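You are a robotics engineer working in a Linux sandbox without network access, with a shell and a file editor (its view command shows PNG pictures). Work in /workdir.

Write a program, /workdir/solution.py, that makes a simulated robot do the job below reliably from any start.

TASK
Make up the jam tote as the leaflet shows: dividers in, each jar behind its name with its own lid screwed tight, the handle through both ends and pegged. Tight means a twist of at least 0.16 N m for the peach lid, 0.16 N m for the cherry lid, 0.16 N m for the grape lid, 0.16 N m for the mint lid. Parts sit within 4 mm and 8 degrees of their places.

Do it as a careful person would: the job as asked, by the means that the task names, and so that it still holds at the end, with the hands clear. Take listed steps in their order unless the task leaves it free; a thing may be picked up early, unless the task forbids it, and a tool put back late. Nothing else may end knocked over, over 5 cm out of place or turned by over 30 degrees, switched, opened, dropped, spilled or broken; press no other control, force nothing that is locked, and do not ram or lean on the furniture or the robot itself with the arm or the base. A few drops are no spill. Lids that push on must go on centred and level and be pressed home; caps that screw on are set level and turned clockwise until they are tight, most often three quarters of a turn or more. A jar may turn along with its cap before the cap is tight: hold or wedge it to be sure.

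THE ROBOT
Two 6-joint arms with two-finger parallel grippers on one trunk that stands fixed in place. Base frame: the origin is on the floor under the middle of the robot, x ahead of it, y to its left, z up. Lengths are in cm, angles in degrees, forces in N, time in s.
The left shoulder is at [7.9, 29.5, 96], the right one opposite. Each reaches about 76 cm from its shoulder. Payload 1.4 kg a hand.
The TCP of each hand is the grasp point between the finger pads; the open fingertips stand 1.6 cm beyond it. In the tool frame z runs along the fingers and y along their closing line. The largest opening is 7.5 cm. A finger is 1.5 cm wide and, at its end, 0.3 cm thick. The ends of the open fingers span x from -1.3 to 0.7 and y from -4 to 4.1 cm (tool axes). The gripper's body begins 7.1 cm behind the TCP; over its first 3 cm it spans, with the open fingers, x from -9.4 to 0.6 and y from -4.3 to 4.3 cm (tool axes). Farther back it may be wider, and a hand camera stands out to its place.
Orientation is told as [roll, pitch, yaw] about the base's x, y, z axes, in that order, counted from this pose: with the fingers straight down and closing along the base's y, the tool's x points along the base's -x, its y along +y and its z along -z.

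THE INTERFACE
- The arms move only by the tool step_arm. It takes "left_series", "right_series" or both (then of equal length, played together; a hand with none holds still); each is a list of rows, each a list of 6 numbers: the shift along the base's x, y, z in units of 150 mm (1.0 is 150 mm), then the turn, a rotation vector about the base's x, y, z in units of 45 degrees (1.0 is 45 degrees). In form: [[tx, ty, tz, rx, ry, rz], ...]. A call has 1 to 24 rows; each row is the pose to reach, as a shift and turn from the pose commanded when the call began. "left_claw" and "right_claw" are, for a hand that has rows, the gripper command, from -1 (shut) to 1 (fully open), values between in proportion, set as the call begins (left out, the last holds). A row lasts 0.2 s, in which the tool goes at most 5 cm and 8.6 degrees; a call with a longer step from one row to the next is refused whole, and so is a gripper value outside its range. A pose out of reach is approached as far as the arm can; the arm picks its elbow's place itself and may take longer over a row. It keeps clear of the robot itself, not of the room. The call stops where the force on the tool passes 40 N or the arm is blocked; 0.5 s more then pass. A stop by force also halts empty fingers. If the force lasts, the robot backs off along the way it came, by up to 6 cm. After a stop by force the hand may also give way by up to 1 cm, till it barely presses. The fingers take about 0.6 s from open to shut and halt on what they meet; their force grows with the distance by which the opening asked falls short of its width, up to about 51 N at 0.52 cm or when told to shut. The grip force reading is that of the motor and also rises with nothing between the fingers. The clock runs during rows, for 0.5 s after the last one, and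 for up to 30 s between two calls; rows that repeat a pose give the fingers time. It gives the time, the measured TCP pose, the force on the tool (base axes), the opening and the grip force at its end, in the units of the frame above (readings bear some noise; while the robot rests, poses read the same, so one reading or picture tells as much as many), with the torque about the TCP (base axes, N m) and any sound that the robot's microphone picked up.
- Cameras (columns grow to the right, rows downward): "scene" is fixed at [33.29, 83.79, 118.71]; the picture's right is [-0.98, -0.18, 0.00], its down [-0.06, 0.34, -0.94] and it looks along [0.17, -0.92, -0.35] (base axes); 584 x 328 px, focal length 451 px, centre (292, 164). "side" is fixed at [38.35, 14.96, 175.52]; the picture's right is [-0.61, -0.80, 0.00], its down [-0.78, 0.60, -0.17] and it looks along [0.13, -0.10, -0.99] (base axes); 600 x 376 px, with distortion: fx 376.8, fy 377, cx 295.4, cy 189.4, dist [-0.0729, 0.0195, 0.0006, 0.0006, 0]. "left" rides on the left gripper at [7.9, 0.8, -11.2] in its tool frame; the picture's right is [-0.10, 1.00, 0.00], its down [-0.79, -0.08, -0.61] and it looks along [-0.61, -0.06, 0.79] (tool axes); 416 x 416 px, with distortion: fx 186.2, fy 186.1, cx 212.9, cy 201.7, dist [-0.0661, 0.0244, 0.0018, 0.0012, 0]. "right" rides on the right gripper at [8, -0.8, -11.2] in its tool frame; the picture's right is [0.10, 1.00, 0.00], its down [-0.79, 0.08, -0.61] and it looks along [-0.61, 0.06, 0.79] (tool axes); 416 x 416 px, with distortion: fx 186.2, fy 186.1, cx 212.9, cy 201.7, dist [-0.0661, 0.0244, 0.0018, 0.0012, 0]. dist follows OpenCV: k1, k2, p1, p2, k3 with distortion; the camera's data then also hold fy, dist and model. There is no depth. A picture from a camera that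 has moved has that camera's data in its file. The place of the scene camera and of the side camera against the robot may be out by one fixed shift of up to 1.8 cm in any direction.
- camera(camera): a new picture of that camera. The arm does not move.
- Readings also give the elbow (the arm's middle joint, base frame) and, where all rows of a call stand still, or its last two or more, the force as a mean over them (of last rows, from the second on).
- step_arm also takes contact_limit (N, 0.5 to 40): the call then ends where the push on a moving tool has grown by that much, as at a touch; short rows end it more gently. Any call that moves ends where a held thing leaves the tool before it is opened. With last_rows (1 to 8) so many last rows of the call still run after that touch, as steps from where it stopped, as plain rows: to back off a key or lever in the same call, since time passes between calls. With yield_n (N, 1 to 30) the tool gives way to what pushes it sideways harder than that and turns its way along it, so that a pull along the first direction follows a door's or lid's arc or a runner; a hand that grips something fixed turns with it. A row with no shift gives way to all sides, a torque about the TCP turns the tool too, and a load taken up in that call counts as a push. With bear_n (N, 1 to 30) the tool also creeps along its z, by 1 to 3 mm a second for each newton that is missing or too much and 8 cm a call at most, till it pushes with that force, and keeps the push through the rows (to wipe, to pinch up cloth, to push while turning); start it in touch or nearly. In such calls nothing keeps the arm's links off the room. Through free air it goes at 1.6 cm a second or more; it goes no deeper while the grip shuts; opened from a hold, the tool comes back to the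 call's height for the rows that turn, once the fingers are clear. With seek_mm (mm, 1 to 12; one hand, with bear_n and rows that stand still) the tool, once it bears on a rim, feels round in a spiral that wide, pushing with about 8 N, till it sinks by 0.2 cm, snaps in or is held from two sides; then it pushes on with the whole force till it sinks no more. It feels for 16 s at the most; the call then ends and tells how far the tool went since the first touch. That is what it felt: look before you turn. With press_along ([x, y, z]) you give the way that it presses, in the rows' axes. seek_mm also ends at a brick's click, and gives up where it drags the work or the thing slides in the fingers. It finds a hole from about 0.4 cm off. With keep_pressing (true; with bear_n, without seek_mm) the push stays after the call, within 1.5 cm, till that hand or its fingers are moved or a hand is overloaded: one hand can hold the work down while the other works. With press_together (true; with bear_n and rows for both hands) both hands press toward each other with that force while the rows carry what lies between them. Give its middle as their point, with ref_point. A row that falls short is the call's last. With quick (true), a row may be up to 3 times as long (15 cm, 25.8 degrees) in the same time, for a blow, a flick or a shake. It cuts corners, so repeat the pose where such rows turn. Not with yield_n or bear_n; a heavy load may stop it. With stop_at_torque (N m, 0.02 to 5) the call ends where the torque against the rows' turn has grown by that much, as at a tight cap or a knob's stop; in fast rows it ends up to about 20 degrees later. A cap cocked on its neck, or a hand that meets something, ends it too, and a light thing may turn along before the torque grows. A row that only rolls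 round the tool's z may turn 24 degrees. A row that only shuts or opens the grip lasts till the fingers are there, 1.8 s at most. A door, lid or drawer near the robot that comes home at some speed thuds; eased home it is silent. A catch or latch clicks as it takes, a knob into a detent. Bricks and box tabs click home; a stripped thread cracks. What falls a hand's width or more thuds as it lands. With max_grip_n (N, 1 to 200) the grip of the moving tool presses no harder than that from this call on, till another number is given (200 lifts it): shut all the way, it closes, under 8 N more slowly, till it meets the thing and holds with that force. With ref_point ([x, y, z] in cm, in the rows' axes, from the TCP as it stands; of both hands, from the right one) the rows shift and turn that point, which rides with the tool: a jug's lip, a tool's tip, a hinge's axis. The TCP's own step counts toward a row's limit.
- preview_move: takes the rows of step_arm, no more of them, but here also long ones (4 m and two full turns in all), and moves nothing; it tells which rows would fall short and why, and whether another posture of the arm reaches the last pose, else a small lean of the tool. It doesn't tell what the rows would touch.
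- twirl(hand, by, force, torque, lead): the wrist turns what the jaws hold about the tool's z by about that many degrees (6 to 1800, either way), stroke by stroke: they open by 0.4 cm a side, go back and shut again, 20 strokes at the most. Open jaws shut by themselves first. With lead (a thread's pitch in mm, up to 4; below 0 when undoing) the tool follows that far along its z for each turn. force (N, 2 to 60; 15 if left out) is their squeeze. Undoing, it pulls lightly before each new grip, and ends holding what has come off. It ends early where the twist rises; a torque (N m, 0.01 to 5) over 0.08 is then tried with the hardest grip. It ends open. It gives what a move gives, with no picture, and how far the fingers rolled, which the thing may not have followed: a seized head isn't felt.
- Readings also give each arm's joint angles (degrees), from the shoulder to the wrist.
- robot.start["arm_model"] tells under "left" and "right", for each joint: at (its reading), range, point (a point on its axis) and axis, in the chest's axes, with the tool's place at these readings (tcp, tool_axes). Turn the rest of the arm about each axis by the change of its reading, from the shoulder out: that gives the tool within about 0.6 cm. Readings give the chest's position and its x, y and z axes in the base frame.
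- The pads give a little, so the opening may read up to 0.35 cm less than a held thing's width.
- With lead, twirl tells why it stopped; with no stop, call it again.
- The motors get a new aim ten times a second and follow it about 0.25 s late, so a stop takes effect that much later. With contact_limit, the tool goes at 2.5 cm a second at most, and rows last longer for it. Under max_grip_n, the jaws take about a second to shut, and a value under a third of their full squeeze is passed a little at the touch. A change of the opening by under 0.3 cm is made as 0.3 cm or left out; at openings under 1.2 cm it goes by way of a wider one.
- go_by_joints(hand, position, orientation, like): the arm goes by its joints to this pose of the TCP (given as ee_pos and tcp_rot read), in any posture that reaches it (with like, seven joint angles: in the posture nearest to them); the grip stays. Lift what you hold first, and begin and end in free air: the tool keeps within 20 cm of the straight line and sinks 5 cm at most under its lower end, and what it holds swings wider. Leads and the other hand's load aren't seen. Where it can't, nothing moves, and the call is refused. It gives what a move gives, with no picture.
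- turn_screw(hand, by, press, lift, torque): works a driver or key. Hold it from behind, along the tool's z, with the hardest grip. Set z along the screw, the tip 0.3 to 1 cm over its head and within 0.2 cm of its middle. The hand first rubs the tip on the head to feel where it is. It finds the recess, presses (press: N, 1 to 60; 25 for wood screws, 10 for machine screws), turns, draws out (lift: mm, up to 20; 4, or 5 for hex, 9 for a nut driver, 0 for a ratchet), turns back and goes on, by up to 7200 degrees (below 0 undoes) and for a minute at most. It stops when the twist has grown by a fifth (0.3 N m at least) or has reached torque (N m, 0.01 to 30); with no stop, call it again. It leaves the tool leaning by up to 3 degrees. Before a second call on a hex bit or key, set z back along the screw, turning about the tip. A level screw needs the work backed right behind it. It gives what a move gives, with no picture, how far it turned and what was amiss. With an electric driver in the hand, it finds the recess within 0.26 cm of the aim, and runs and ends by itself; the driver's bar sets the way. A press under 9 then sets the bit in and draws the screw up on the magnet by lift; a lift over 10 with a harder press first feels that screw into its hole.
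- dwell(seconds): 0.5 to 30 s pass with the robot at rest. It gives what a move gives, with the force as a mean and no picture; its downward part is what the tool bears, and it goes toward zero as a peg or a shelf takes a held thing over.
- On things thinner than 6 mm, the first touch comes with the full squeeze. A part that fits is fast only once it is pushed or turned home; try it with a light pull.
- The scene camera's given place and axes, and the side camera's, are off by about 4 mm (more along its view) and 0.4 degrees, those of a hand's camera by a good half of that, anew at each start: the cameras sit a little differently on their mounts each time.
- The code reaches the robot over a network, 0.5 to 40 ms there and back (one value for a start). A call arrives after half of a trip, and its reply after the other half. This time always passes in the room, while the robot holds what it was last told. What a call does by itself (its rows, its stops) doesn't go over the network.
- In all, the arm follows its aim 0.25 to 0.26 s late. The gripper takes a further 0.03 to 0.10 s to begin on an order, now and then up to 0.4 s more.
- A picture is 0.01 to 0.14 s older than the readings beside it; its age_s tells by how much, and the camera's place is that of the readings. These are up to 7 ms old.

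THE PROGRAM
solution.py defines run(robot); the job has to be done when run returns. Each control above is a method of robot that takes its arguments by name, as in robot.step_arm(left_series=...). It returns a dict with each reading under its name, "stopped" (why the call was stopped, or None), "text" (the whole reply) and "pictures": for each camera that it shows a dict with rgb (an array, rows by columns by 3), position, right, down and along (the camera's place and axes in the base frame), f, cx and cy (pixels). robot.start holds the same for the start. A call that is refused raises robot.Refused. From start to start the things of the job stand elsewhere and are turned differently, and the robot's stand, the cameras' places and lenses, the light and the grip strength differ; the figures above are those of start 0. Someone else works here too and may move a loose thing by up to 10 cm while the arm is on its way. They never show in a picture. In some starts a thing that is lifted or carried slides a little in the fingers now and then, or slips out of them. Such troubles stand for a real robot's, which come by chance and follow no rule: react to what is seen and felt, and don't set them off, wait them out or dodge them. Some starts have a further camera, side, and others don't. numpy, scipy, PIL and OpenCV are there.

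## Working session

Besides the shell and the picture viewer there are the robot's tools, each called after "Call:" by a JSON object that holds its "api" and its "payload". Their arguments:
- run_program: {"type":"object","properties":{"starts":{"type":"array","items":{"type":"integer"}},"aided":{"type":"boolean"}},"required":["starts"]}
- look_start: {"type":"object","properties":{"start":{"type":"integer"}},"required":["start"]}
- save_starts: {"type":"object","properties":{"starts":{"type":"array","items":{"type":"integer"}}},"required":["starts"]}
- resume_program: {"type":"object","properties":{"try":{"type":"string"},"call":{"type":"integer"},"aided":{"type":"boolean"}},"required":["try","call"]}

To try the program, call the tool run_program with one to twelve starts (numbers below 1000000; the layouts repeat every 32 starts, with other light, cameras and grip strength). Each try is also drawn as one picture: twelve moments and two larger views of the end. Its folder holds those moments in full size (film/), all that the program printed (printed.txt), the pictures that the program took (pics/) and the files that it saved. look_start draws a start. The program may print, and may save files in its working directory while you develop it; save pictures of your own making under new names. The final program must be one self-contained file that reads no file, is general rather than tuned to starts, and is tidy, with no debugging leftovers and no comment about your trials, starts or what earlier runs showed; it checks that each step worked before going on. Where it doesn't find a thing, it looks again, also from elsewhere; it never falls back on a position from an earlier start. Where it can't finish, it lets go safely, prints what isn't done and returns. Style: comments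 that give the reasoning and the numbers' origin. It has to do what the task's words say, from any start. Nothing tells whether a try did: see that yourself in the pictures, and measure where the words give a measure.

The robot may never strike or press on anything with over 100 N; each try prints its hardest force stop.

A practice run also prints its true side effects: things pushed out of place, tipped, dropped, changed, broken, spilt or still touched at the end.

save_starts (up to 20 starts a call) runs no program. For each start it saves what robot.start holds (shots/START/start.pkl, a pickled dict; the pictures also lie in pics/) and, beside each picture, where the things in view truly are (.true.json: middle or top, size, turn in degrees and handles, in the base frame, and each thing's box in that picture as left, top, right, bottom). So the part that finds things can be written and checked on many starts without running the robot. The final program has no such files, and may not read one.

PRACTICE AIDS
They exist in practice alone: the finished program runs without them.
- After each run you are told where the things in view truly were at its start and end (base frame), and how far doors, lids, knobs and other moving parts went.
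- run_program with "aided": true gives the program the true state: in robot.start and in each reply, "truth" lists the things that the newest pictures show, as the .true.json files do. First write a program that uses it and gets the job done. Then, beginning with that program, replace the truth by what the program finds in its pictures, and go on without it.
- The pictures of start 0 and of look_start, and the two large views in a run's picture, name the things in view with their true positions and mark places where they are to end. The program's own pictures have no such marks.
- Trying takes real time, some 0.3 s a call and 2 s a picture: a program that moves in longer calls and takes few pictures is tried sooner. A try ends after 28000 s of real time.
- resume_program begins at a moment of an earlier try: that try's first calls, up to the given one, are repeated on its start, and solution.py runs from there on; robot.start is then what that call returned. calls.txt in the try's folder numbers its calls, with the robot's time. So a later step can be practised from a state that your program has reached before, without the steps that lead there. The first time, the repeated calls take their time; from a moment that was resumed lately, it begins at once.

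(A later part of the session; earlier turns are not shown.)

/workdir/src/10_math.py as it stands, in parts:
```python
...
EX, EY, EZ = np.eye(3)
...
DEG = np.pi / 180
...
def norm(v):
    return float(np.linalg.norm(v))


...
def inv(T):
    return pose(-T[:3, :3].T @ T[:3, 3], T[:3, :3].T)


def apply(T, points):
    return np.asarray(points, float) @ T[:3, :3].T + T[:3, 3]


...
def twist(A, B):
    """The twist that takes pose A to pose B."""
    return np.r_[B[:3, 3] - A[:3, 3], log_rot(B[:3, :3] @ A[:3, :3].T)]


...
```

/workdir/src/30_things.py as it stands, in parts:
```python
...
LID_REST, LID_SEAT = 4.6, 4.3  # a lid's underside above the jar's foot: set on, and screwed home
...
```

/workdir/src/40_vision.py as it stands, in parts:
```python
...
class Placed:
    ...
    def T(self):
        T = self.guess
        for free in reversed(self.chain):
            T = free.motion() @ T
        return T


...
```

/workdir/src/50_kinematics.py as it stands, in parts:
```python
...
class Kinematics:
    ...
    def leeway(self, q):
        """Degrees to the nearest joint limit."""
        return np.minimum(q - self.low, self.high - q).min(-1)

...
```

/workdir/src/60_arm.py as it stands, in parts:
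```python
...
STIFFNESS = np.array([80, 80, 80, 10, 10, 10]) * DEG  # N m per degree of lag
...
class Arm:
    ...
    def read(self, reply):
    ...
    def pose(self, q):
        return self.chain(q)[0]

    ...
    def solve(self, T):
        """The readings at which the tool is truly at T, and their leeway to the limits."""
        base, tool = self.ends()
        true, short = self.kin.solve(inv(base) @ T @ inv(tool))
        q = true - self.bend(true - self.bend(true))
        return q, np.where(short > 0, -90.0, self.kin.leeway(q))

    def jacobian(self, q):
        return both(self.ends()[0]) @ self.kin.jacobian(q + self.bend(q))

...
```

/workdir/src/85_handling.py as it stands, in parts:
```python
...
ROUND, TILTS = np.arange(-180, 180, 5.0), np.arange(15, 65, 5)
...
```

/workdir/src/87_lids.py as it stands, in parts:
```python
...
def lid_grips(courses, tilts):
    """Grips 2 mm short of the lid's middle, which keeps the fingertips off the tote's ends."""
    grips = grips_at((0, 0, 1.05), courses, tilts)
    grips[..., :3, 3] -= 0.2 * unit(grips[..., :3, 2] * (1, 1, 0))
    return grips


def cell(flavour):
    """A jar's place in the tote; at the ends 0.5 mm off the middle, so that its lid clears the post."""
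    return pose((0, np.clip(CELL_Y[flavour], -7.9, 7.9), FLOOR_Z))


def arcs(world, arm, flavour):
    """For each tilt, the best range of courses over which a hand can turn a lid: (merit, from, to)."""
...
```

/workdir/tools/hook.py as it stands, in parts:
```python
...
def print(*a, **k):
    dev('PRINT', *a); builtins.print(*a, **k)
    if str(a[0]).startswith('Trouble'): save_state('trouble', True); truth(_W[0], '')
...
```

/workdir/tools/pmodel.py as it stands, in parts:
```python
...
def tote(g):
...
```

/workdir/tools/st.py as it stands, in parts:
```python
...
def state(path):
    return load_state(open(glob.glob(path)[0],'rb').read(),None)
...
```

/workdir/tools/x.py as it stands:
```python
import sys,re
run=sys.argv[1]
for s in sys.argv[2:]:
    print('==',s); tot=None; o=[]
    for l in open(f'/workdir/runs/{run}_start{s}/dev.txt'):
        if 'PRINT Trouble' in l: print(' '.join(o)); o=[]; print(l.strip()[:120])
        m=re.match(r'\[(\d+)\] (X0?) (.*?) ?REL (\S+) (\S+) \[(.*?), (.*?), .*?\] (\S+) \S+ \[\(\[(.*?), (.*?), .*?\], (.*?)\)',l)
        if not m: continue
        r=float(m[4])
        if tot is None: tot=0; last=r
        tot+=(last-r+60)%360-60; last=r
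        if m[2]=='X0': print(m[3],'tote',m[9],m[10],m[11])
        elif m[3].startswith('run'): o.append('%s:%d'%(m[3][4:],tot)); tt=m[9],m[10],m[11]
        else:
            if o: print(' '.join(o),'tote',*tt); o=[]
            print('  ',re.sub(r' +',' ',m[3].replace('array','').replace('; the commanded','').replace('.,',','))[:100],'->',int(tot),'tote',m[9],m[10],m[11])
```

Call:
{"api": "run_program", "payload": {"starts": [1,2,4,6,7,8,5,11,18], "aided": true}}

```text
start 1: the program ran to its end; ended at 548 s after 320 calls; force stops 0; side effects: none; picture: runs/043_start1/film.png
truly, at the start (base frame, cm): divider middle [45.5, 3.5, 76.4], turned -90.0 degrees; divider middle [45.5, -1.5, 76.4], turned -90.0 degrees; peach jam jar middle [61.0, 18.5, 77.4], turned -90.0 degrees; cherry jam jar middle [43.7, 17.3, 77.4], turned -106.0 degrees; grape jam jar middle [53.0, 13.0, 77.4], turned -90.0 degrees; mint jam jar middle [67.5, 12.5, 77.4], turned -90.0 degrees; handle bar middle [67.5, -8.0, 76.6], turned -90.0 degrees; handle peg middle [45.5, -7.8, 76.6], turned -90.0 degrees; handle peg middle [45.5, -12.2, 76.6], turned -90.0 degrees; peach lid middle [53.0, -21.0, 75.4], turned -90.0 degrees; cherry lid middle [61.0, -26.5, 75.4], turned -90.0 degrees; grape lid middle [44.5, -19.0, 75.4], turned -90.0 degrees; mint lid middle [45.5, -26.8, 75.4], turned -90.0 degrees; wooden tote middle [56.0, -4.0, 81.1], turned -90.0 degrees; prep board middle [56.0, -4.0, 75.4], turned -90.0 degrees; orange t-shirt middle [61.1, 39.3, 77.2], its own corners (two of the hem, then the upper outer ends) [[61.6, 31.4, 74.1], [60.7, 38.6, 74.1], [70.9, 44.2, 74.1], [53.4, 33.8, 74.1]], the middle of its top edge [63.3, 47.7, 74.5], 21% lying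 open
truly, at the end (base frame, cm): divider middle [55.2, 2.5, 77.0], turned -91.0 degrees; divider middle [55.0, -8.0, 77.0], turned -91.0 degrees; peach jam jar middle [61.0, 18.5, 77.4], turned -90.0 degrees; cherry jam jar middle [43.7, 17.3, 77.4], turned -106.0 degrees; grape jam jar middle [53.0, 13.0, 77.4], turned -90.0 degrees; mint jam jar middle [54.9, -10.4, 78.0], turned -179.0 degrees; handle bar middle [67.5, -8.0, 76.6], turned -90.0 degrees; handle peg middle [45.5, -7.8, 76.6], turned -90.0 degrees; handle peg middle [45.5, -12.2, 76.6], turned -90.0 degrees; peach lid middle [53.0, -21.0, 75.4], turned -90.0 degrees; cherry lid middle [61.0, -26.5, 75.4], turned -90.0 degrees; grape lid middle [44.5, -19.0, 75.4], turned -90.0 degrees; mint lid middle [54.9, -10.4, 80.3], turned 45.0 degrees; orange t-shirt middle [61.1, 39.3, 77.2], its own corners (two of the hem, then the upper outer ends) [[61.6, 31.4, 74.1], [60.7, 38.6, 74.1], [70.9, 44.2, 74.1], [53.4, 33.8, 74.1]], the middle of its top edge [63.3, 47.7, 74.5], 21% lying open; wooden tote middle [55.1, -2.8, 81.1], turned -91.0 degrees; prep board middle [56.0, -4.0, 75.4], turned -90.0 degrees
The tote is made up.

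start 2: the program ran to its end; ended at 498 s after 293 calls; force stops 0; side effects: none; picture: runs/043_start2/film.png
truly, at the start (base frame, cm): divider middle [45.5, 3.5, 76.4], turned -90.0 degrees; divider middle [45.5, -1.5, 76.4], turned -90.0 degrees; peach jam jar middle [61.0, 18.5, 77.4], turned -90.0 degrees; cherry jam jar middle [45.0, 18.5, 77.4], turned -90.0 degrees; grape jam jar middle [53.1, 11.4, 77.4], turned 81.0 degrees; mint jam jar middle [67.5, 12.5, 77.4], turned -90.0 degrees; handle bar middle [67.5, -8.0, 76.6], turned -90.0 degrees; handle peg middle [45.5, -7.8, 76.6], turned -90.0 degrees; handle peg middle [45.5, -12.2, 76.6], turned -90.0 degrees; peach lid middle [53.0, -21.0, 75.4], turned -90.0 degrees; cherry lid middle [61.0, -26.5, 75.4], turned -90.0 degrees; grape lid middle [46.1, -20.1, 75.4], turned 139.0 degrees; mint lid middle [45.5, -26.8, 75.4], turned -90.0 degrees; wooden tote middle [56.0, -4.0, 81.1], turned -90.0 degrees; prep board middle [56.0, -4.0, 75.4], turned -90.0 degrees; orange t-shirt middle [61.1, 39.3, 77.2], its own corners (two of the hem, then the upper outer ends) [[61.6, 31.4, 74.1], [60.7, 38.6, 74.1], [70.9, 44.2, 74.1], [53.4, 33.8, 74.1]], the middle of its top edge [63.3, 47.7, 74.5], 21% lying open
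truly, at the end (base frame, cm): divider middle [54.7, 2.4, 77.0], turned -89.0 degrees; divider middle [54.9, -8.1, 77.0], turned -89.0 degrees; peach jam jar middle [61.0, 18.5, 77.4], turned -90.0 degrees; cherry jam jar middle [45.0, 18.5, 77.4], turned -90.0 degrees; grape jam jar middle [53.1, 11.4, 77.4], turned 81.0 degrees; mint jam jar middle [54.8, -10.6, 78.0], turned -173.0 degrees; handle bar middle [67.5, -8.0, 76.6], turned -90.0 degrees; handle peg middle [45.5, -7.8, 76.6], turned -90.0 degrees; handle peg middle [45.5, -12.2, 76.6], turned -90.0 degrees; peach lid middle [53.0, -21.0, 75.4], turned -90.0 degrees; cherry lid middle [61.0, -26.5, 75.4], turned -90.0 degrees; grape lid middle [46.1, -20.1, 75.4], turned 139.0 degrees; mint lid middle [54.8, -10.6, 80.3], turned 64.0 degrees; orange t-shirt middle [61.1, 39.3, 77.2], its own corners (two of the hem, then the upper outer ends) [[61.6, 31.4, 74.1], [60.7, 38.6, 74.1], [70.9, 44.2, 74.1], [53.4, 33.8, 74.1]], the middle of its top edge [63.3, 47.7, 74.5], 21% lying open; wooden tote middle [54.8, -2.9, 81.1], turned -89.0 degrees; prep board middle [56.0, -4.0, 75.4], turned -90.0 degrees
The tote is made up.

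start 4: the program ran to its end; ended at 496 s after 281 calls; force stops 0; side effects: none; picture: runs/043_start4/film.png
truly, at the start (base frame, cm): divider middle [45.5, 3.5, 76.4], turned -90.0 degrees; divider middle [45.5, -1.5, 76.4], turned -90.0 degrees; peach jam jar middle [61.0, 18.5, 77.4], turned -90.0 degrees; cherry jam jar middle [45.0, 18.5, 77.4], turned -90.0 degrees; grape jam jar middle [53.9, 11.6, 77.4], turned -111.0 degrees; mint jam jar middle [68.2, 11.8, 77.4], turned -31.0 degrees; handle bar middle [67.5, -8.0, 76.6], turned -90.0 degrees; handle peg middle [45.2, -6.1, 76.6], turned -98.0 degrees; handle peg middle [45.5, -12.2, 76.6], turned -90.0 degrees; peach lid middle [53.0, -21.0, 75.4], turned -90.0 degrees; cherry lid middle [61.0, -26.5, 75.4], turned -90.0 degrees; grape lid middle [44.5, -19.0, 75.4], turned -90.0 degrees; mint lid middle [45.5, -26.8, 75.4], turned -90.0 degrees; wooden tote middle [56.0, -4.0, 81.1], turned -90.0 degrees; prep board middle [56.0, -4.0, 75.4], turned -90.0 degrees; orange t-shirt middle [61.1, 39.3, 77.2], its own corners (two of the hem, then the upper outer ends) [[61.6, 31.4, 74.1], [60.7, 38.6, 74.1], [70.9, 44.2, 74.1], [53.4, 33.8, 74.1]], the middle of its top edge [63.3, 47.7, 74.5], 21% lying open
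truly, at the end (base frame, cm): divider middle [56.0, 1.3, 77.0], turned -90.0 degrees; divider middle [55.9, -9.3, 77.0], turned -90.0 degrees; peach jam jar middle [61.0, 18.5, 77.4], turned -90.0 degrees; cherry jam jar middle [45.0, 18.5, 77.4], turned -90.0 degrees; grape jam jar middle [53.9, 11.6, 77.4], turned -111.0 degrees; mint jam jar middle [56.1, -11.8, 78.0], turned -143.0 degrees; handle bar middle [67.5, -8.0, 76.6], turned -90.0 degrees; handle peg middle [45.2, -4.6, 75.5], turned 178.0 degrees; handle peg middle [45.5, -12.2, 76.6], turned -90.0 degrees; peach lid middle [53.0, -21.0, 75.4], turned -90.0 degrees; cherry lid middle [61.0, -26.5, 75.4], turned -90.0 degrees; grape lid middle [44.5, -19.0, 75.4], turned -90.0 degrees; mint lid middle [56.1, -11.8, 80.3], turned -113.0 degrees; orange t-shirt middle [61.1, 39.3, 77.2], its own corners (two of the hem, then the upper outer ends) [[61.6, 31.4, 74.1], [60.7, 38.6, 74.1], [70.9, 44.2, 74.1], [53.4, 33.8, 74.1]], the middle of its top edge [63.3, 47.7, 74.5], 21% lying open; wooden tote middle [55.9, -4.0, 81.1], turned -90.0 degrees; prep board middle [56.0, -4.0, 75.4], turned -90.0 degrees
The tote is made up.

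start 6: the program ran to its end; ended at 462 s after 280 calls; force stops 0; side effects: none; picture: runs/043_start6/film.png
truly, at the start (base frame, cm): divider middle [45.5, 3.5, 76.4], turned -90.0 degrees; divider middle [45.5, -1.5, 76.4], turned -90.0 degrees; peach jam jar middle [62.2, 18.3, 77.4], turned -177.0 degrees; cherry jam jar middle [45.0, 18.5, 77.4], turned -90.0 degrees; grape jam jar middle [53.0, 13.0, 77.4], turned -90.0 degrees; mint jam jar middle [67.5, 12.5, 77.4], turned -90.0 degrees; handle bar middle [67.5, -8.0, 76.6], turned -90.0 degrees; handle peg middle [45.5, -7.8, 76.6], turned -90.0 degrees; handle peg middle [45.5, -12.2, 76.6], turned -90.0 degrees; peach lid middle [53.0, -21.0, 75.4], turned -90.0 degrees; cherry lid middle [61.0, -26.5, 75.4], turned -90.0 degrees; grape lid middle [45.7, -17.3, 75.4], turned -62.0 degrees; mint lid middle [45.5, -26.8, 75.4], turned -90.0 degrees; wooden tote middle [56.0, -4.0, 81.1], turned -90.0 degrees; orange t-shirt middle [61.1, 39.3, 77.2], its own corners (two of the hem, then the upper outer ends) [[61.6, 31.4, 74.1], [60.7, 38.6, 74.1], [70.9, 44.2, 74.1], [53.4, 33.8, 74.1]], the middle of its top edge [63.3, 47.7, 74.5], 21% lying open; prep board middle [56.0, -4.0, 75.4], turned -90.0 degrees
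truly, at the end (base frame, cm): divider middle [56.0, 1.1, 77.0], turned -90.0 degrees; divider middle [56.2, -9.4, 77.0], turned -89.0 degrees; peach jam jar middle [62.2, 18.3, 77.4], turned -177.0 degrees; cherry jam jar middle [45.0, 18.5, 77.4], turned -90.0 degrees; grape jam jar middle [53.0, 13.0, 77.4], turned -90.0 degrees; mint jam jar middle [56.2, -11.9, 78.0], turned 164.0 degrees; handle bar middle [67.5, -8.0, 76.6], turned -90.0 degrees; handle peg middle [45.5, -7.8, 76.6], turned -90.0 degrees; handle peg middle [45.5, -12.2, 76.6], turned -90.0 degrees; peach lid middle [53.0, -21.0, 75.4], turned -90.0 degrees; cherry lid middle [61.0, -26.5, 75.4], turned -90.0 degrees; grape lid middle [45.7, -17.3, 75.4], turned -62.0 degrees; mint lid middle [56.2, -11.9, 80.3], turned 43.0 degrees; orange t-shirt middle [61.1, 39.3, 77.2], its own corners (two of the hem, then the upper outer ends) [[61.6, 31.4, 74.1], [60.7, 38.6, 74.1], [70.9, 44.2, 74.1], [53.4, 33.8, 74.1]], the middle of its top edge [63.3, 47.7, 74.5], 21% lying open; wooden tote middle [56.1, -4.2, 81.1], turned -89.0 degrees
The tote is made up.

start 7: the program ran to its end; ended at 542 s after 313 calls; force stops 0; side effects: none; picture: runs/043_start7/film.png
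truly, at the start (base frame, cm): divider middle [45.5, 3.5, 76.4], turned -90.0 degrees; divider middle [45.5, -1.5, 76.4], turned -90.0 degrees; peach jam jar middle [61.0, 18.5, 77.4], turned -90.0 degrees; cherry jam jar middle [45.0, 18.5, 77.4], turned -90.0 degrees; grape jam jar middle [53.0, 13.0, 77.4], turned -90.0 degrees; mint jam jar middle [67.5, 12.5, 77.4], turned -90.0 degrees; handle bar middle [67.5, -8.0, 76.6], turned -90.0 degrees; handle peg middle [45.5, -7.8, 76.6], turned -90.0 degrees; handle peg middle [45.5, -12.2, 76.6], turned -90.0 degrees; peach lid middle [53.0, -21.0, 75.4], turned -90.0 degrees; cherry lid middle [61.0, -26.5, 75.4], turned -90.0 degrees; grape lid middle [43.6, -19.8, 75.4], turned -85.0 degrees; mint lid middle [45.5, -26.8, 75.4], turned -90.0 degrees; wooden tote middle [56.0, -4.0, 81.1], turned -90.0 degrees; prep board middle [56.0, -4.0, 75.4], turned -90.0 degrees; orange t-shirt middle [61.1, 39.3, 77.2], its own corners (two of the hem, then the upper outer ends) [[61.6, 31.4, 74.1], [60.7, 38.6, 74.1], [70.9, 44.2, 74.1], [53.4, 33.8, 74.1]], the middle of its top edge [63.3, 47.7, 74.5], 21% lying open
truly, at the end (base frame, cm): divider middle [55.0, 1.7, 77.0], turned -90.0 degrees; divider middle [54.9, -8.8, 77.0], turned -90.0 degrees; peach jam jar middle [61.0, 18.5, 77.4], turned -90.0 degrees; cherry jam jar middle [45.0, 18.5, 77.4], turned -90.0 degrees; grape jam jar middle [53.0, 13.0, 77.4], turned -90.0 degrees; mint jam jar middle [54.7, -11.3, 78.0], turned -179.0 degrees; handle bar middle [67.5, -8.0, 76.6], turned -90.0 degrees; handle peg middle [45.5, -7.8, 76.6], turned -90.0 degrees; handle peg middle [45.5, -12.2, 76.6], turned -90.0 degrees; peach lid middle [53.0, -21.0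, 75.4], turned -90.0 degrees; cherry lid middle [61.0, -26.5, 75.4], turned -90.0 degrees; grape lid middle [43.6, -19.8, 75.4], turned -85.0 degrees; mint lid middle [54.7, -11.3, 80.3], turned 46.0 degrees; orange t-shirt middle [61.1, 39.3, 77.2], its own corners (two of the hem, then the upper outer ends) [[61.6, 31.4, 74.1], [60.7, 38.6, 74.1], [70.9, 44.2, 74.1], [53.4, 33.8, 74.1]], the middle of its top edge [63.3, 47.7, 74.5], 21% lying open; wooden tote middle [54.9, -3.5, 81.1], turned -90.0 degrees; prep board middle [56.0, -4.0, 75.4], turned -90.0 degrees
Trouble (put the left divider in): the divider slipped out
The tote is made up.

start 8: the program ran to its end; ended at 476 s after 290 calls; force stops 0; side effects: none; picture: runs/043_start8/film.png
truly, at the start (base frame, cm): divider middle [45.5, 3.5, 76.4], turned -90.0 degrees; divider middle [45.5, -1.5, 76.4], turned -90.0 degrees; peach jam jar middle [61.0, 18.5, 77.4], turned -90.0 degrees; cherry jam jar middle [46.8, 20.1, 77.4], turned 71.0 degrees; grape jam jar middle [53.0, 13.0, 77.4], turned -90.0 degrees; mint jam jar middle [67.5, 12.5, 77.4], turned -90.0 degrees; handle bar middle [67.5, -8.0, 76.6], turned -90.0 degrees; handle peg middle [46.5, -6.0, 76.6], turned 25.0 degrees; handle peg middle [45.5, -12.2, 76.6], turned -90.0 degrees; peach lid middle [53.0, -21.0, 75.4], turned -90.0 degrees; cherry lid middle [61.0, -26.5, 75.4], turned -90.0 degrees; grape lid middle [44.5, -19.0, 75.4], turned -90.0 degrees; mint lid middle [45.5, -26.8, 75.4], turned -90.0 degrees; orange t-shirt middle [61.1, 39.3, 77.2], its own corners (two of the hem, then the upper outer ends) [[61.6, 31.4, 74.1], [60.7, 38.6, 74.1], [70.9, 44.2, 74.1], [53.4, 33.8, 74.1]],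 the middle of its top edge [63.3, 47.7, 74.5], 21% lying open
truly, at the end (base frame, cm): divider middle [55.3, 2.3, 77.0], turned -90.0 degrees; divider middle [55.3, -8.2, 77.0], turned -90.0 degrees; peach jam jar middle [61.0, 18.5, 77.4], turned -90.0 degrees; cherry jam jar middle [46.8, 20.1, 77.4], turned 71.0 degrees; grape jam jar middle [53.0, 13.0, 77.4], turned -90.0 degrees; mint jam jar middle [55.3, -10.6, 78.0], turned 165.0 degrees; handle bar middle [67.5, -8.0, 76.6], turned -90.0 degrees; handle peg middle [46.8, -4.6, 75.5], turned 2.0 degrees; handle peg middle [45.5, -12.2, 76.6], turned -90.0 degrees; peach lid middle [53.0, -21.0, 75.4], turned -90.0 degrees; cherry lid middle [61.0, -26.5, 75.4], turned -90.0 degrees; grape lid middle [44.5, -19.0, 75.4], turned -90.0 degrees; mint lid middle [55.3, -10.6, 80.3], turned 40.0 degrees; orange t-shirt middle [61.1, 39.3, 77.2], its own corners (two of the hem, then the upper outer ends) [[61.6, 31.4, 74.1], [60.7, 38.6, 74.1], [70.9, 44.2, 74.1], [53.4, 33.8, 74.1]], the middle of its top edge [63.3, 47.7, 74.5], 21% lying open; wooden tote middle [55.3, -3.0, 81.1], turned -90.0 degrees; prep board middle [56.0, -4.0, 75.4], turned -90.0 degrees
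The tote is made up.

start 5: the program ran to its end; ended at 482 s after 279 calls; force stops 0; side effects: none; picture: runs/043_start5/film.png
truly, at the start (base frame, cm): divider middle [45.5, 3.5, 76.4], turned -90.0 degrees; divider middle [45.5, -1.5, 76.4], turned -90.0 degrees; peach jam jar middle [61.0, 18.5, 77.4], turned -90.0 degrees; cherry jam jar middle [45.0, 18.5, 77.4], turned -90.0 degrees; grape jam jar middle [53.0, 13.0, 77.4], turned -90.0 degrees; mint jam jar middle [67.5, 12.5, 77.4], turned -90.0 degrees; handle bar middle [67.5, -8.0, 76.6], turned -90.0 degrees; handle peg middle [44.9, -5.9, 76.6], turned -75.0 degrees; handle peg middle [45.5, -12.2, 76.6], turned -90.0 degrees; peach lid middle [53.0, -21.0, 75.4], turned -90.0 degrees; cherry lid middle [61.0, -26.5, 75.4], turned -90.0 degrees; grape lid middle [43.2, -18.3, 75.4], turned -60.0 degrees; mint lid middle [45.5, -26.8, 75.4], turned -90.0 degrees; orange t-shirt middle [61.1, 39.3, 77.2], its own corners (two of the hem, then the upper outer ends) [[61.6, 31.4, 74.1], [60.7, 38.6, 74.1], [70.9, 44.2, 74.1], [53.4, 33.8, 74.1]], the middle of its top edge [63.3, 47.7, 74.5], 21% lying open
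truly, at the end (base frame, cm): divider middle [55.0, 1.2, 77.0], turned -97.0 degrees; divider middle [53.8, -9.3, 77.0], turned -97.0 degrees; peach jam jar middle [55.1, 3.6, 78.0], turned -49.0 degrees; cherry jam jar middle [45.0, 18.5, 77.4], turned -90.0 degrees; grape jam jar middle [53.0, 13.0, 77.4], turned -90.0 degrees; mint jam jar middle [67.5, 12.5, 77.4], turned -90.0 degrees; handle bar middle [67.5, -8.0, 76.6], turned -90.0 degrees; handle peg middle [44.6, -4.6, 75.5], turned 5.0 degrees; handle peg middle [45.5, -12.2, 76.6], turned -90.0 degrees; peach lid middle [55.1, 3.6, 80.3], turned -159.0 degrees; cherry lid middle [61.0, -26.5, 75.4], turned -90.0 degrees; grape lid middle [43.2, -18.3, 75.4], turned -60.0 degrees; mint lid middle [45.5, -26.8, 75.4], turned -90.0 degrees; orange t-shirt middle [61.1, 39.3, 77.2], its own corners (two of the hem, then the upper outer ends) [[61.6, 31.4, 74.1], [60.7, 38.6, 74.1], [70.9, 44.2, 74.1], [53.4, 33.8, 74.1]], the middle of its top edge [63.3, 47.7, 74.5], 21% lying open; wooden tote middle [54.4, -4.0, 81.1], turned -97.0 degrees; prep board middle [56.0, -4.0, 75.4], turned -90.0 degrees
Trouble (screw the peach lid tight): the tote was moved
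The tote is made up.

start 11: the program ran to its end; ended at 468 s after 267 calls; force stops 0; side effects: none; picture: runs/043_start11/film.png
truly, at the start (base frame, cm): divider middle [45.5, 3.5, 76.4], turned -90.0 degrees; divider middle [45.5, -1.5, 76.4], turned -90.0 degrees; peach jam jar middle [60.7, 19.9, 77.4], turned -177.0 degrees; cherry jam jar middle [45.0, 18.5, 77.4], turned -90.0 degrees; grape jam jar middle [53.0, 13.0, 77.4], turned -90.0 degrees; mint jam jar middle [67.5, 12.5, 77.4], turned -90.0 degrees; handle bar middle [67.5, -8.0, 76.6], turned -90.0 degrees; handle peg middle [45.5, -7.8, 76.6], turned -90.0 degrees; handle peg middle [49.0, -13.7, 75.4], turned -61.0 degrees; peach lid middle [54.3, -19.8, 75.4], turned 57.0 degrees; cherry lid middle [61.0, -26.5, 75.4], turned -90.0 degrees; grape lid middle [44.5, -19.0, 75.4], turned -90.0 degrees; mint lid middle [45.5, -26.8, 75.4], turned -90.0 degrees; orange t-shirt middle [61.1, 39.3, 77.2], its own corners (two of the hem, then the upper outer ends) [[61.6, 31.4, 74.1], [60.7, 38.6, 74.1], [70.9, 44.2, 74.1], [53.4, 33.8, 74.1]], the middle of its top edge [63.3, 47.7, 74.5], 21% lying open; wooden tote middle [56.0, -4.0, 81.1], turned -90.0 degrees; prep board middle [56.0, -4.0, 75.4], turned -90.0 degrees
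truly, at the end (base frame, cm): divider middle [55.4, 2.0, 77.0], turned -92.0 degrees; divider middle [55.1, -8.6, 77.0], turned -91.0 degrees; peach jam jar middle [55.3, 4.4, 78.0], turned -112.0 degrees; cherry jam jar middle [45.0, 18.5, 77.4], turned -90.0 degrees; grape jam jar middle [53.0, 13.0, 77.4], turned -90.0 degrees; mint jam jar middle [67.5, 12.5, 77.4], turned -90.0 degrees; handle bar middle [67.5, -8.0, 76.6], turned -90.0 degrees; handle peg middle [45.5, -7.8, 76.6], turned -90.0 degrees; handle peg middle [49.0, -13.7, 75.4], turned -61.0 degrees; peach lid middle [55.3, 4.4, 80.3], turned -29.0 degrees; cherry lid middle [61.0, -26.5, 75.4], turned -90.0 degrees; grape lid middle [44.5, -19.0, 75.4], turned -90.0 degrees; mint lid middle [45.5, -26.8, 75.4], turned -90.0 degrees; orange t-shirt middle [61.1, 39.3, 77.2], its own corners (two of the hem, then the upper outer ends) [[61.6, 31.4, 74.1], [60.7, 38.6, 74.1], [70.9, 44.2, 74.1], [53.4, 33.8, 74.1]], the middle of its top edge [63.3, 47.7, 74.5], 21% lying open; wooden tote middle [55.3, -3.3, 81.1], turned -92.0 degrees; prep board middle [56.0, -4.0, 75.4], turned -90.0 degrees
The tote is made up.

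start 18: the program ran to its end; ended at 498 s after 289 calls; force stops 0; side effects: none; picture: runs/043_start18/film.png
truly, at the start (base frame, cm): divider middle [45.5, 8.5, 76.4], turned -90.0 degrees; divider middle [45.5, 3.5, 76.4], turned -90.0 degrees; peach jam jar middle [61.0, 23.5, 77.4], turned -90.0 degrees; cherry jam jar middle [46.9, 21.7, 77.4], turned 88.0 degrees; grape jam jar middle [53.0, 18.0, 77.4], turned -90.0 degrees; mint jam jar middle [67.0, 16.3, 77.4], turned -11.0 degrees; handle bar middle [67.5, -3.0, 76.6], turned -90.0 degrees; handle peg middle [47.1, -3.2, 76.6], turned -32.0 degrees; handle peg middle [45.5, -7.2, 76.6], turned -90.0 degrees; peach lid middle [52.2, -17.7, 75.4], turned -50.0 degrees; cherry lid middle [61.0, -21.5, 75.4], turned -90.0 degrees; grape lid middle [44.5, -14.0, 75.4], turned -90.0 degrees; mint lid middle [45.5, -21.8, 75.4], turned -90.0 degrees; orange t-shirt middle [61.1, 44.3, 77.2], its own corners (two of the hem, then the upper outer ends) [[61.6, 36.4, 74.1], [60.7, 43.6, 74.1], [70.9, 49.2, 74.1], [53.4, 38.8, 74.1]], the middle of its top edge [63.3, 52.7, 74.5], 21% lying open
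truly, at the end (base frame, cm): divider middle [55.8, 6.2, 77.0], turned -91.0 degrees; divider middle [55.8, -4.3, 77.0], turned -90.0 degrees; peach jam jar middle [61.0, 23.5, 77.4], turned -90.0 degrees; cherry jam jar middle [46.9, 21.7, 77.4], turned 88.0 degrees; grape jam jar middle [53.0, 18.0, 77.4], turned -90.0 degrees; mint jam jar middle [55.9, -6.9, 78.0], turned -128.0 degrees; handle bar middle [67.5, -3.0, 76.6], turned -90.0 degrees; handle peg middle [47.3, -3.2, 76.5], turned -32.0 degrees; handle peg middle [45.5, -7.2, 76.6], turned -90.0 degrees; peach lid middle [52.2, -17.7, 75.4], turned -50.0 degrees; cherry lid middle [61.0, -21.5, 75.4], turned -90.0 degrees; grape lid middle [44.5, -14.0, 75.4], turned -90.0 degrees; mint lid middle [55.9, -6.9, 80.3], turned -15.0 degrees; orange t-shirt middle [61.1, 44.3, 77.2], its own corners (two of the hem, then the upper outer ends) [[61.6, 36.4, 74.1], [60.7, 43.6, 74.1], [70.9, 49.2, 74.1], [53.4, 38.8, 74.1]], the middle of its top edge [63.3, 52.7, 74.5], 21% lying open
The tote is made up.
```

```bash
cd /workdir && python3 tools/x.py 043 1 2 4 6 7 8 5 11 18 2>&1 | sed 's/(left hand): the arm was blocked; the comma//; s/(right hand): the arm was blocked; the comm//' | cut -c1-150 | grep -v "^[0-9]*:"
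```

```text
== 1
mint left 55 -50.0 -70.0 tote 55.8 -3.4 -91.0
   27 VA 11 2.0 [] stopped in row 8  -> 260 tote 55.8 -3.4 -91.0
   27 VA 9 2.1 [] stopped in row 8  -> 260 tote 55.8 -3.4 -91.0
   27 VA 9 2.1 [] stopped in row 8  -> 260 tote 55.8 -3.4 -91.0
   27 VA 10 2.0 [] stopped in row 8  -> 260 tote 55.8 -3.4 -91.0
   30 VA 7 2.0 [] stopped in row 8  -> 261 tote 55.5 -3.1 -91.0
   30 VA 8 2.0 [] stopped in row 8  -> 262 tote 55.1 -2.8 -91.0
== 2
mint left 55 -50.0 -70.0 tote 55.8 -3.7 -90.0
   27 VA 9 2.1 [] stopped in row 8  -> 256 tote 55.7 -3.6 -90.0
   27 VA 8 2.0 [] stopped in row 8  -> 257 tote 55.6 -3.5 -90.0
   27 VA 9 2.1 [] stopped in row 8  -> 257 tote 55.6 -3.5 -90.0
   27 VA 9 2.1 [] stopped in row 8  -> 258 tote 55.5 -3.4 -89.0
   30 VA 8 2.0 [] stopped in row 8  -> 260 tote 55.2 -3.2 -90.0
   30 VA 7 2.0 [] stopped in row 8  -> 261 tote 54.8 -2.9 -89.0
== 4
mint left 55 -50.0 -70.0 tote 55.9 -4.0 -90.0
   27 VB 11 2.0 [] stopped in row 8  -> 251 tote 55.9 -4.0 -90.0
   27 VB 11 2.1 [] stopped in row 8  -> 255 tote 55.9 -4.0 -90.0
   27 VB 11 2.0 [] stopped in row 8  -> 256 tote 55.9 -4.0 -90.0
   27 VB 11 2.0 [] stopped in row 8  -> 256 tote 55.9 -4.0 -90.0
   30 VB 10 1.9 [] stopped in row 7  -> 262 tote 55.9 -4.0 -90.0
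   30 VB 10 1.9 [] stopped in row 8  -> 262 tote 55.9 -4.0 -90.0
== 6
mint left 55 -50.0 -70.0 tote 55.9 -4.0 -90.0
   27 VB 12 2.1 [] stopped in row 8  -> 257 tote 55.9 -4.0 -90.0
   27 VB 11 2.1 [] stopped in row 8  -> 257 tote 55.9 -4.0 -90.0
   27 VB 11 2.0 [] stopped in row 8  -> 259 tote 55.9 -4.0 -90.0
   27 VB 11 2.0 [] stopped in row 8  -> 261 tote 56.0 -4.2 -89.0
   30 VB 9 2.0 [] stopped in row 8  -> 261 tote 56.1 -4.2 -89.0
   30 VB 11 1.9 [] stopped in row 8  -> 262 tote 56.1 -4.2 -89.0
== 7

[21] PRINT Trouble (put the left divider in): the divider slipped out
mint left 55 -47.5 -70.0 tote 55.9 -4.2 -90.0
   27 VC 11 2.0 [] stopped in row 8  -> 255 tote 55.8 -4.3 -90.0
   27 VC 12 2.1 [] stopped in row 8  -> 258 tote 55.8 -4.3 -90.0
   27 VC 12 2.0 [] stopped in row 8  -> 261 tote 55.8 -4.3 -90.0
   27 VC 12 2.0 [] stopped in row 8  -> 260 tote 55.8 -4.3 -90.0
   30 VC 12 2.0 [] stopped in row 8  -> 262 tote 55.3 -3.9 -90.0
   30 VC 10 2.0 [] stopped in row 8  -> 262 tote 54.9 -3.5 -90.0
== 8
mint left 55 -50.0 -70.0 tote 55.8 -3.5 -90.0
   27 VC 9 2.0 [] stopped in row 8  -> 257 tote 55.9 -3.5 -90.0
   27 VC 10 2.0 [] stopped in row 8  -> 257 tote 55.9 -3.5 -90.0
   27 VC 11 2.0 [] stopped in row 8  -> 259 tote 55.9 -3.5 -90.0
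   27 VC 11 2.0 [] stopped in row 8  -> 261 tote 55.9 -3.5 -90.0
   30 VC 8 2.0 [] stopped in row 8  -> 261 tote 55.6 -3.3 -90.0
   30 VC 10 1.9 [] stopped in row 8  -> 263 tote 55.3 -3.0 -90.0
== 5
peach right 50 75.0 50.0 tote 55.8 -3.7 -90.0
   27 VA 25 2.6 []  -> 261 tote 54.9 -4.0 -95.0

[227] PRINT Trouble (screw the peach lid tight): the tote was moved
peach right 45 67.5 45.0 tote 54.4 -4.0 -97.0
   27 VA 23 2.1 []  -> 270 tote 54.4 -4.0 -97.0
   27 VA 23 2.1 []  -> 269 tote 54.4 -4.0 -97.0
   27 VA 23 2.1 []  -> 270 tote 54.4 -4.0 -97.0
   27 VA 22 2.1 []  -> 269 tote 54.4 -4.0 -97.0
   30 VA 23 2.7 []  -> 269 tote 54.4 -4.0 -97.0
   30 VA 23 2.7 []  -> 269 tote 54.4 -4.0 -97.0
== 11
peach right 45 75.0 50.0 tote 55.8 -3.1 -90.0
   27 VB 25 2.2 []  -> 261 tote 55.7 -3.2 -90.0
   27 VB 25 2.1 []  -> 263 tote 55.3 -3.3 -92.0
   27 VB 25 2.2 []  -> 263 tote 55.3 -3.3 -92.0
   27 VB 25 2.1 []  -> 263 tote 55.3 -3.3 -92.0
   30 VB 25 2.5 []  -> 266 tote 55.3 -3.3 -92.0
   30 VB 25 2.6 []  -> 270 tote 55.3 -3.3 -92.0
== 18
mint left 50 -50.0 -75.0 tote 55.8 0.9 -90.0
   27 VA 13 2.0 [] stopped in row 8  -> 258 tote 55.8 0.9 -90.0
   27 VA 13 1.9 [] stopped in row 8  -> 263 tote 55.8 0.9 -90.0
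   27 VA 13 1.9 [] stopped in row 8  -> 264 tote 55.8 0.9 -90.0
   27 VA 12 2.0 [] stopped in row 8  -> 264 tote 55.8 0.9 -90.0
   30 VA 9 2.0 [] stopped in row 8  -> 264 tote 55.8 0.9 -90.0
   30 VA 8 2.0 [] stopped in row 8  -> 263 tote 55.8 0.9 -90.0
```

```bash
cd /workdir && cat tools/st.py; ls runs/043_start4/*.pkl runs/043_start11/*.pkl; cat tmp/fake.py | head -60
```

```text
exec(open('/workdir/tools/dev.py').read())
import types
os.chdir('/workdir/tmp'); sys.path.insert(0,'/workdir')
h=open('/workdir/tools/hook.py').read(); exec(h[h.index('_CLS = '):h.index('_run = run')].replace('_W[0] = w','pass')); os.chdir('/workdir')
def state(path):
    return load_state(open(glob.glob(path)[0],'rb').read(),None)
def load_pic(png):
    d=json.load(open(png[:-3]+'json')); d['rgb']=cv2.imread(png)[...,::-1]; return Picture(d)
def relook(w,png,**k):
    arm=getattr(w,png.split('_')[-1][:-4]); p=load_pic(png)
    arm.q=arm.kin.solve(p.told@inv(arm.mount))[0]; arm.errors.fade('local',0); arm.errors.P+=np.diag((0.1*arm.errors.sigma)**2); arm.picture=lambda:p
    return w.look(arm,**k)
def pics_upto(d,n,count):
    """the last pictures taken up to call n of the hook's counter"""
    cams=[int(l.split()[0]) for l in open(d+'/calls.txt') if l.split()[-1]=='camera']
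    pics=[p for p in sorted(glob.glob(d+'/pics/*.png'),key=lambda p:int(os.path.basename(p).split('_')[0])) if not os.path.basename(p).startswith('000')]
    assert len(cams)==len(pics),(len(cams),len(pics))
    return [p for c,p in zip(cams,pics) if c<=n][-count:]
runs/043_start11/state_0042_put-the-left-divider-in.pkl
runs/043_start11/state_0087_put-the-right-divider-in.pkl
runs/043_start11/state_0116_put-the-peach-jar-behind-its-name.pkl
runs/043_start11/state_0142_set-the-peach-lid-on.pkl
runs/043_start11/state_0265_screw-the-peach-lid-tight.pkl
runs/043_start11/state_0267_end.pkl
runs/043_start4/state_0038_put-the-left-divider-in.pkl
runs/043_start4/state_0062_put-the-right-divider-in.pkl
runs/043_start4/state_0091_put-the-mint-jar-behind-its-name.pkl
runs/043_start4/state_0131_set-the-mint-lid-on.pkl
runs/043_start4/state_0278_screw-the-mint-lid-tight.pkl
runs/043_start4/state_0281_end.pkl
# Offline dry run: an ideal robot (goes where told, pictures always fit) to catch coding errors.
exec(open('/workdir/tools/st.py').read())
def dev(*a): print(*a)
def rel(*a): return ''
def save_state(*a): pass
_TW = np.array([1, 1, 1, 57.3, 57.3, 57.3])
CALLS=[0]
def fake(w):
    def send(self, commands, **o):
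        CALLS[0]+=1; c=np.array(commands[-1]); self.command=self.kin.pose(c); self.reply={'stopped':None,'text':''}
        if self.side+'_claw' in o:
            g=(o[self.side+'_claw']+1)*WIDEST/2; self.gap=g if g>0 else GAP(self)
        elif getattr(self,'aim',None) is not None: self.q=self.aim
        else: self.q=self.q+c-self.lastc
        self.aim=None; self.lastc=c
        return True
    f0=Arm.follow
    def follow(self,path,*a,**k): self.aim=np.array(path)[-1]; self.adrift=False; return f0(self,path,*a,**k)
    Arm.send=send; Arm.follow=follow
    def look(self,*arms,focus=()):
        CALLS[0]+=len(arms)
        for t in self.known: t.support=(0.7,100); t.astray=False
        return True
    World.look=look
    w.robot=types.SimpleNamespace(Refused=KeyError)
    for a in w.arms: a.aim=None; a.lastc=a.q
WIDTH=[1.0]
def GAP(arm): return WIDTH[0]
_pick=pick
def pick(world,arm,thing,grip,opening,width): WIDTH[0]=width-0.08; return _pick(world,arm,thing,grip,opening,width)
```

```bash
cd /workdir && cat > tmp/t20.py <<'EOF'
exec(open('/workdir/tools/st.py').read())
for run,fl in (('043_start4','mint'),('043_start11','peach')):
    w=state('runs/%s/state_*screw*.pkl'%run)
    print(run,[ (a.side,a.errors['sag']) for a in w.arms])
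    for arm in w.arms:
      for tilt,(m,a,b) in zip(TILTS,arcs(w,arm,fl)):
        if m==-np.inf: continue
        at=pose(apply(w.tote.T@cell(fl),LID_SEAT*EZ)); G=lid_grips([a,b],[tilt])[0]; c=inv(G[0])[:3,3]
        q=arm.solve(at@G)[0]; out=[]
        for qq in q:
            down=-27*EZ; wr=np.r_[down,np.cross(arm.pose(qq)[:3,:3]@c,down)/100]*[.01,.01,.01,1,1,1]/DEG
            lead=arm.jacobian(qq).T@wr*(1/STIFFNESS+arm.errors['sag'])
            x=twist(arm.kin.pose(qq),arm.kin.pose(qq+lead))
            out.append('q %s lead %s cm %.1f deg %.1f lee %.0f'%(qq.round(),lead.round(),norm(x[:3]),norm(x[3:])/DEG,arm.kin.leeway(qq+lead)))
        print(arm.side,tilt,round(m,2),a,b,*out)
EOF
OMP_NUM_THREADS=1 python3 tmp/t20.py
```

```text
043_start4 [('left', array([ 0.  ,  0.04,  0.04,  0.37,  0.71, -0.  ])), ('right', array([ 0.  ,  0.03,  0.05,  0.29,  0.76, -0.  ]))]
left 45 2.08 -47.5 -65.0 q [-40. -27.  41.  29.   5.   7.] lead [-0. 13.  8. 24. -2.  0.] cm 27.1 deg 44.9 lee 23 q [-37. -23.  32.  37.  19.  22.] lead [-0. 13.  8. 22. -6.  0.] cm 25.9 deg 42.8 lee 14
left 50 2.59 -47.5 -70.0 q [-40. -31.  51.  17.   5.   6.] lead [-0. 13.  8. 27. -2.  0.] cm 28.7 deg 47.9 lee 34 q [-35. -25.  39.  29.  25.  25.] lead [-0. 13.  8. 23. -8.  0.] cm 26.8 deg 44.4 lee 21
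left 55 2.66 -47.5 -70.0 q [-39. -33.  60.   6.   6.   6.] lead [-0. 13.  8. 30. -2.  0.] cm 30.2 deg 50.7 lee 42 q [-35. -28.  49.  18.  28.  23.] lead [-0. 13.  8. 25. -8.  0.] cm 28.0 deg 46.7 lee 31
left 60 2.45 -50.0 -67.5 q [-39. -34.  66.  -4.   9.   7.] lead [-0. 13.  8. 32. -2.  0.] cm 31.5 deg 53.0 lee 48 q [-34. -31.  58.   5.  27.  19.] lead [-0. 13.  8. 28. -7.  0.] cm 29.5 deg 49.5 lee 40
right 40 1.45 92.5 80.0 q [ 11. -28.  37.  73. -42. -82.] lead [ 0. 10.  6.  3. 14.  0.] cm 14.8 deg 23.6 lee 17 q [ 11. -37.  54.  55. -39. -65.] lead [ 0. 10.  6.  8. 13.  0.] cm 16.2 deg 27.5 lee 34
right 45 1.57 92.5 80.0 q [  9. -28.  39.  71. -47. -83.] lead [ 0. 10.  6.  3. 16.  0.] cm 15.3 deg 25.0 lee 19 q [ 10. -38.  58.  50. -44. -65.] lead [ 0. 10.  6.  9. 15.  0.] cm 16.8 deg 29.3 lee 38
right 50 1.44 92.5 82.5 q [  8. -28.  41.  70. -52. -84.] lead [ 0. 10.  5.  3. 19.  0.] cm 15.8 deg 26.3 lee 20 q [  8. -37.  58.  50. -50. -69.] lead [ 0. 10.  6.  9. 17.  0.] cm 17.0 deg 29.9 lee 38
right 55 1.57 92.5 82.5 q [  6. -27.  42.  69. -57. -86.] lead [ 0. 10.  5.  3. 21.  0.] cm 16.3 deg 27.5 lee 21 q [  7. -37.  61.  45. -55. -68.] lead [ 0. 10.  6.  9. 19.  0.] cm 17.5 deg 31.3 lee 41
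right 60 1.67 92.5 82.5 q [  5. -26.  42.  68. -62. -87.] lead [ 0. 10.  5.  2. 23.  0.] cm 16.8 deg 28.7 lee 21 q [  5. -37.  64.  40. -60. -68.] lead [ 0. 10.  6.  9. 21.  0.] cm 17.9 deg 32.6 lee 44
043_start11 [('left', array([0.  , 0.01, 0.07, 0.33, 0.64, 0.  ])), ('right', array([ 0.  ,  0.03,  0.07,  0.32,  0.74, -0.  ]))]
left 40 1.27 -82.5 -92.5 q [-20. -34.  50.  51.  35.  58.] lead [ -0.  10.   7.  11. -11.  -0.] cm 17.6 deg 29.7 lee 30 q [-20. -28.  37.  65.  38.  70.] lead [ -0.  10.   6.   7. -13.  -0.] cm 16.3 deg 26.6 lee 17
left 45 1.43 -82.5 -92.5 q [-19. -36.  55.  45.  39.  57.] lead [ -0.  10.   7.  12. -13.  -0.] cm 18.3 deg 31.5 lee 36 q [-18. -29.  41.  61.  43.  70.] lead [ -0.  10.   6.   7. -15.  -0.] cm 16.9 deg 28.2 lee 21
left 50 1.61 -82.5 -95.0 q [-18. -37.  60.  38.  44.  56.] lead [ -0.  10.   7.  13. -15.  -0.] cm 19.0 deg 33.2 lee 41 q [-17. -28.  40.  62.  49.  74.] lead [ -0.  10.   6.   6. -18.  -0.] cm 17.1 deg 28.7 lee 20
left 55 1.8 -82.5 -95.0 q [-16. -38.  64.  32.  49.  55.] lead [ -0.  10.   7.  14. -16.  -0.] cm 19.5 deg 34.7 lee 45 q [-15. -28.  43.  59.  54.  74.] lead [ -0.  10.   6.   7. -20.  -0.] cm 17.6 deg 30.0 lee 23
left 60 1.77 -85.0 -95.0 q [-15. -37.  65.  30.  55.  56.] lead [ -0.  10.   6.  13. -18.  -0.] cm 19.5 deg 35.1 lee 45 q [-14. -28.  45.  55.  59.  74.] lead [ -0.  10.   6.   7. -21.  -0.] cm 18.1 deg 31.2 lee 25
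right 35 1.13 65.0 57.5 q [ 31. -25.  32.  52. -20. -28.] lead [ 0. 12.  7. 15.  5.  0.] cm 20.6 deg 34.4 lee 14 q [ 32. -28.  37.  47. -15. -21.] lead [ 0. 12.  7. 16.  4.  0.] cm 21.1 deg 35.5 lee 19
right 40 2.53 72.5 50.0 q [ 29. -27.  38.  47. -27. -35.] lead [ 0. 12.  7. 16.  8.  0.] cm 21.2 deg 35.8 lee 20 q [ 32. -34.  52.  33. -12. -13.] lead [ 0. 12.  8. 20.  3.  0.] cm 23.1 deg 39.6 lee 34
right 45 2.83 72.5 47.5 q [ 28. -31.  48.  37. -31. -34.] lead [ 0. 12.  7. 18.  9.  0.] cm 22.4 deg 38.4 lee 29 q [ 32. -38.  62.  21. -12. -10.] lead [ 0. 12.  8. 23.  3.  0.] cm 24.9 deg 42.9 lee 44
right 50 2.85 75.0 47.5 q [ 27. -33.  53.  30. -36. -35.] lead [ 0. 12.  7. 19. 11.  0.] cm 23.1 deg 39.9 lee 35 q [ 32. -40.  69.  11. -13. -10.] lead [ 0. 12.  8. 26.  3.  0.] cm 26.4 deg 45.8 lee 51
right 55 1.99 70.0 57.5 q [ 27. -36.  64.  15. -35. -28.] lead [ 0. 12.  8. 23. 10.  0.] cm 24.8 deg 43.4 lee 46 q [ 29. -39.  72.   5. -24. -17.] lead [ 0. 12.  8. 27.  6.  0.] cm 26.7 deg 46.7 lee 54
```

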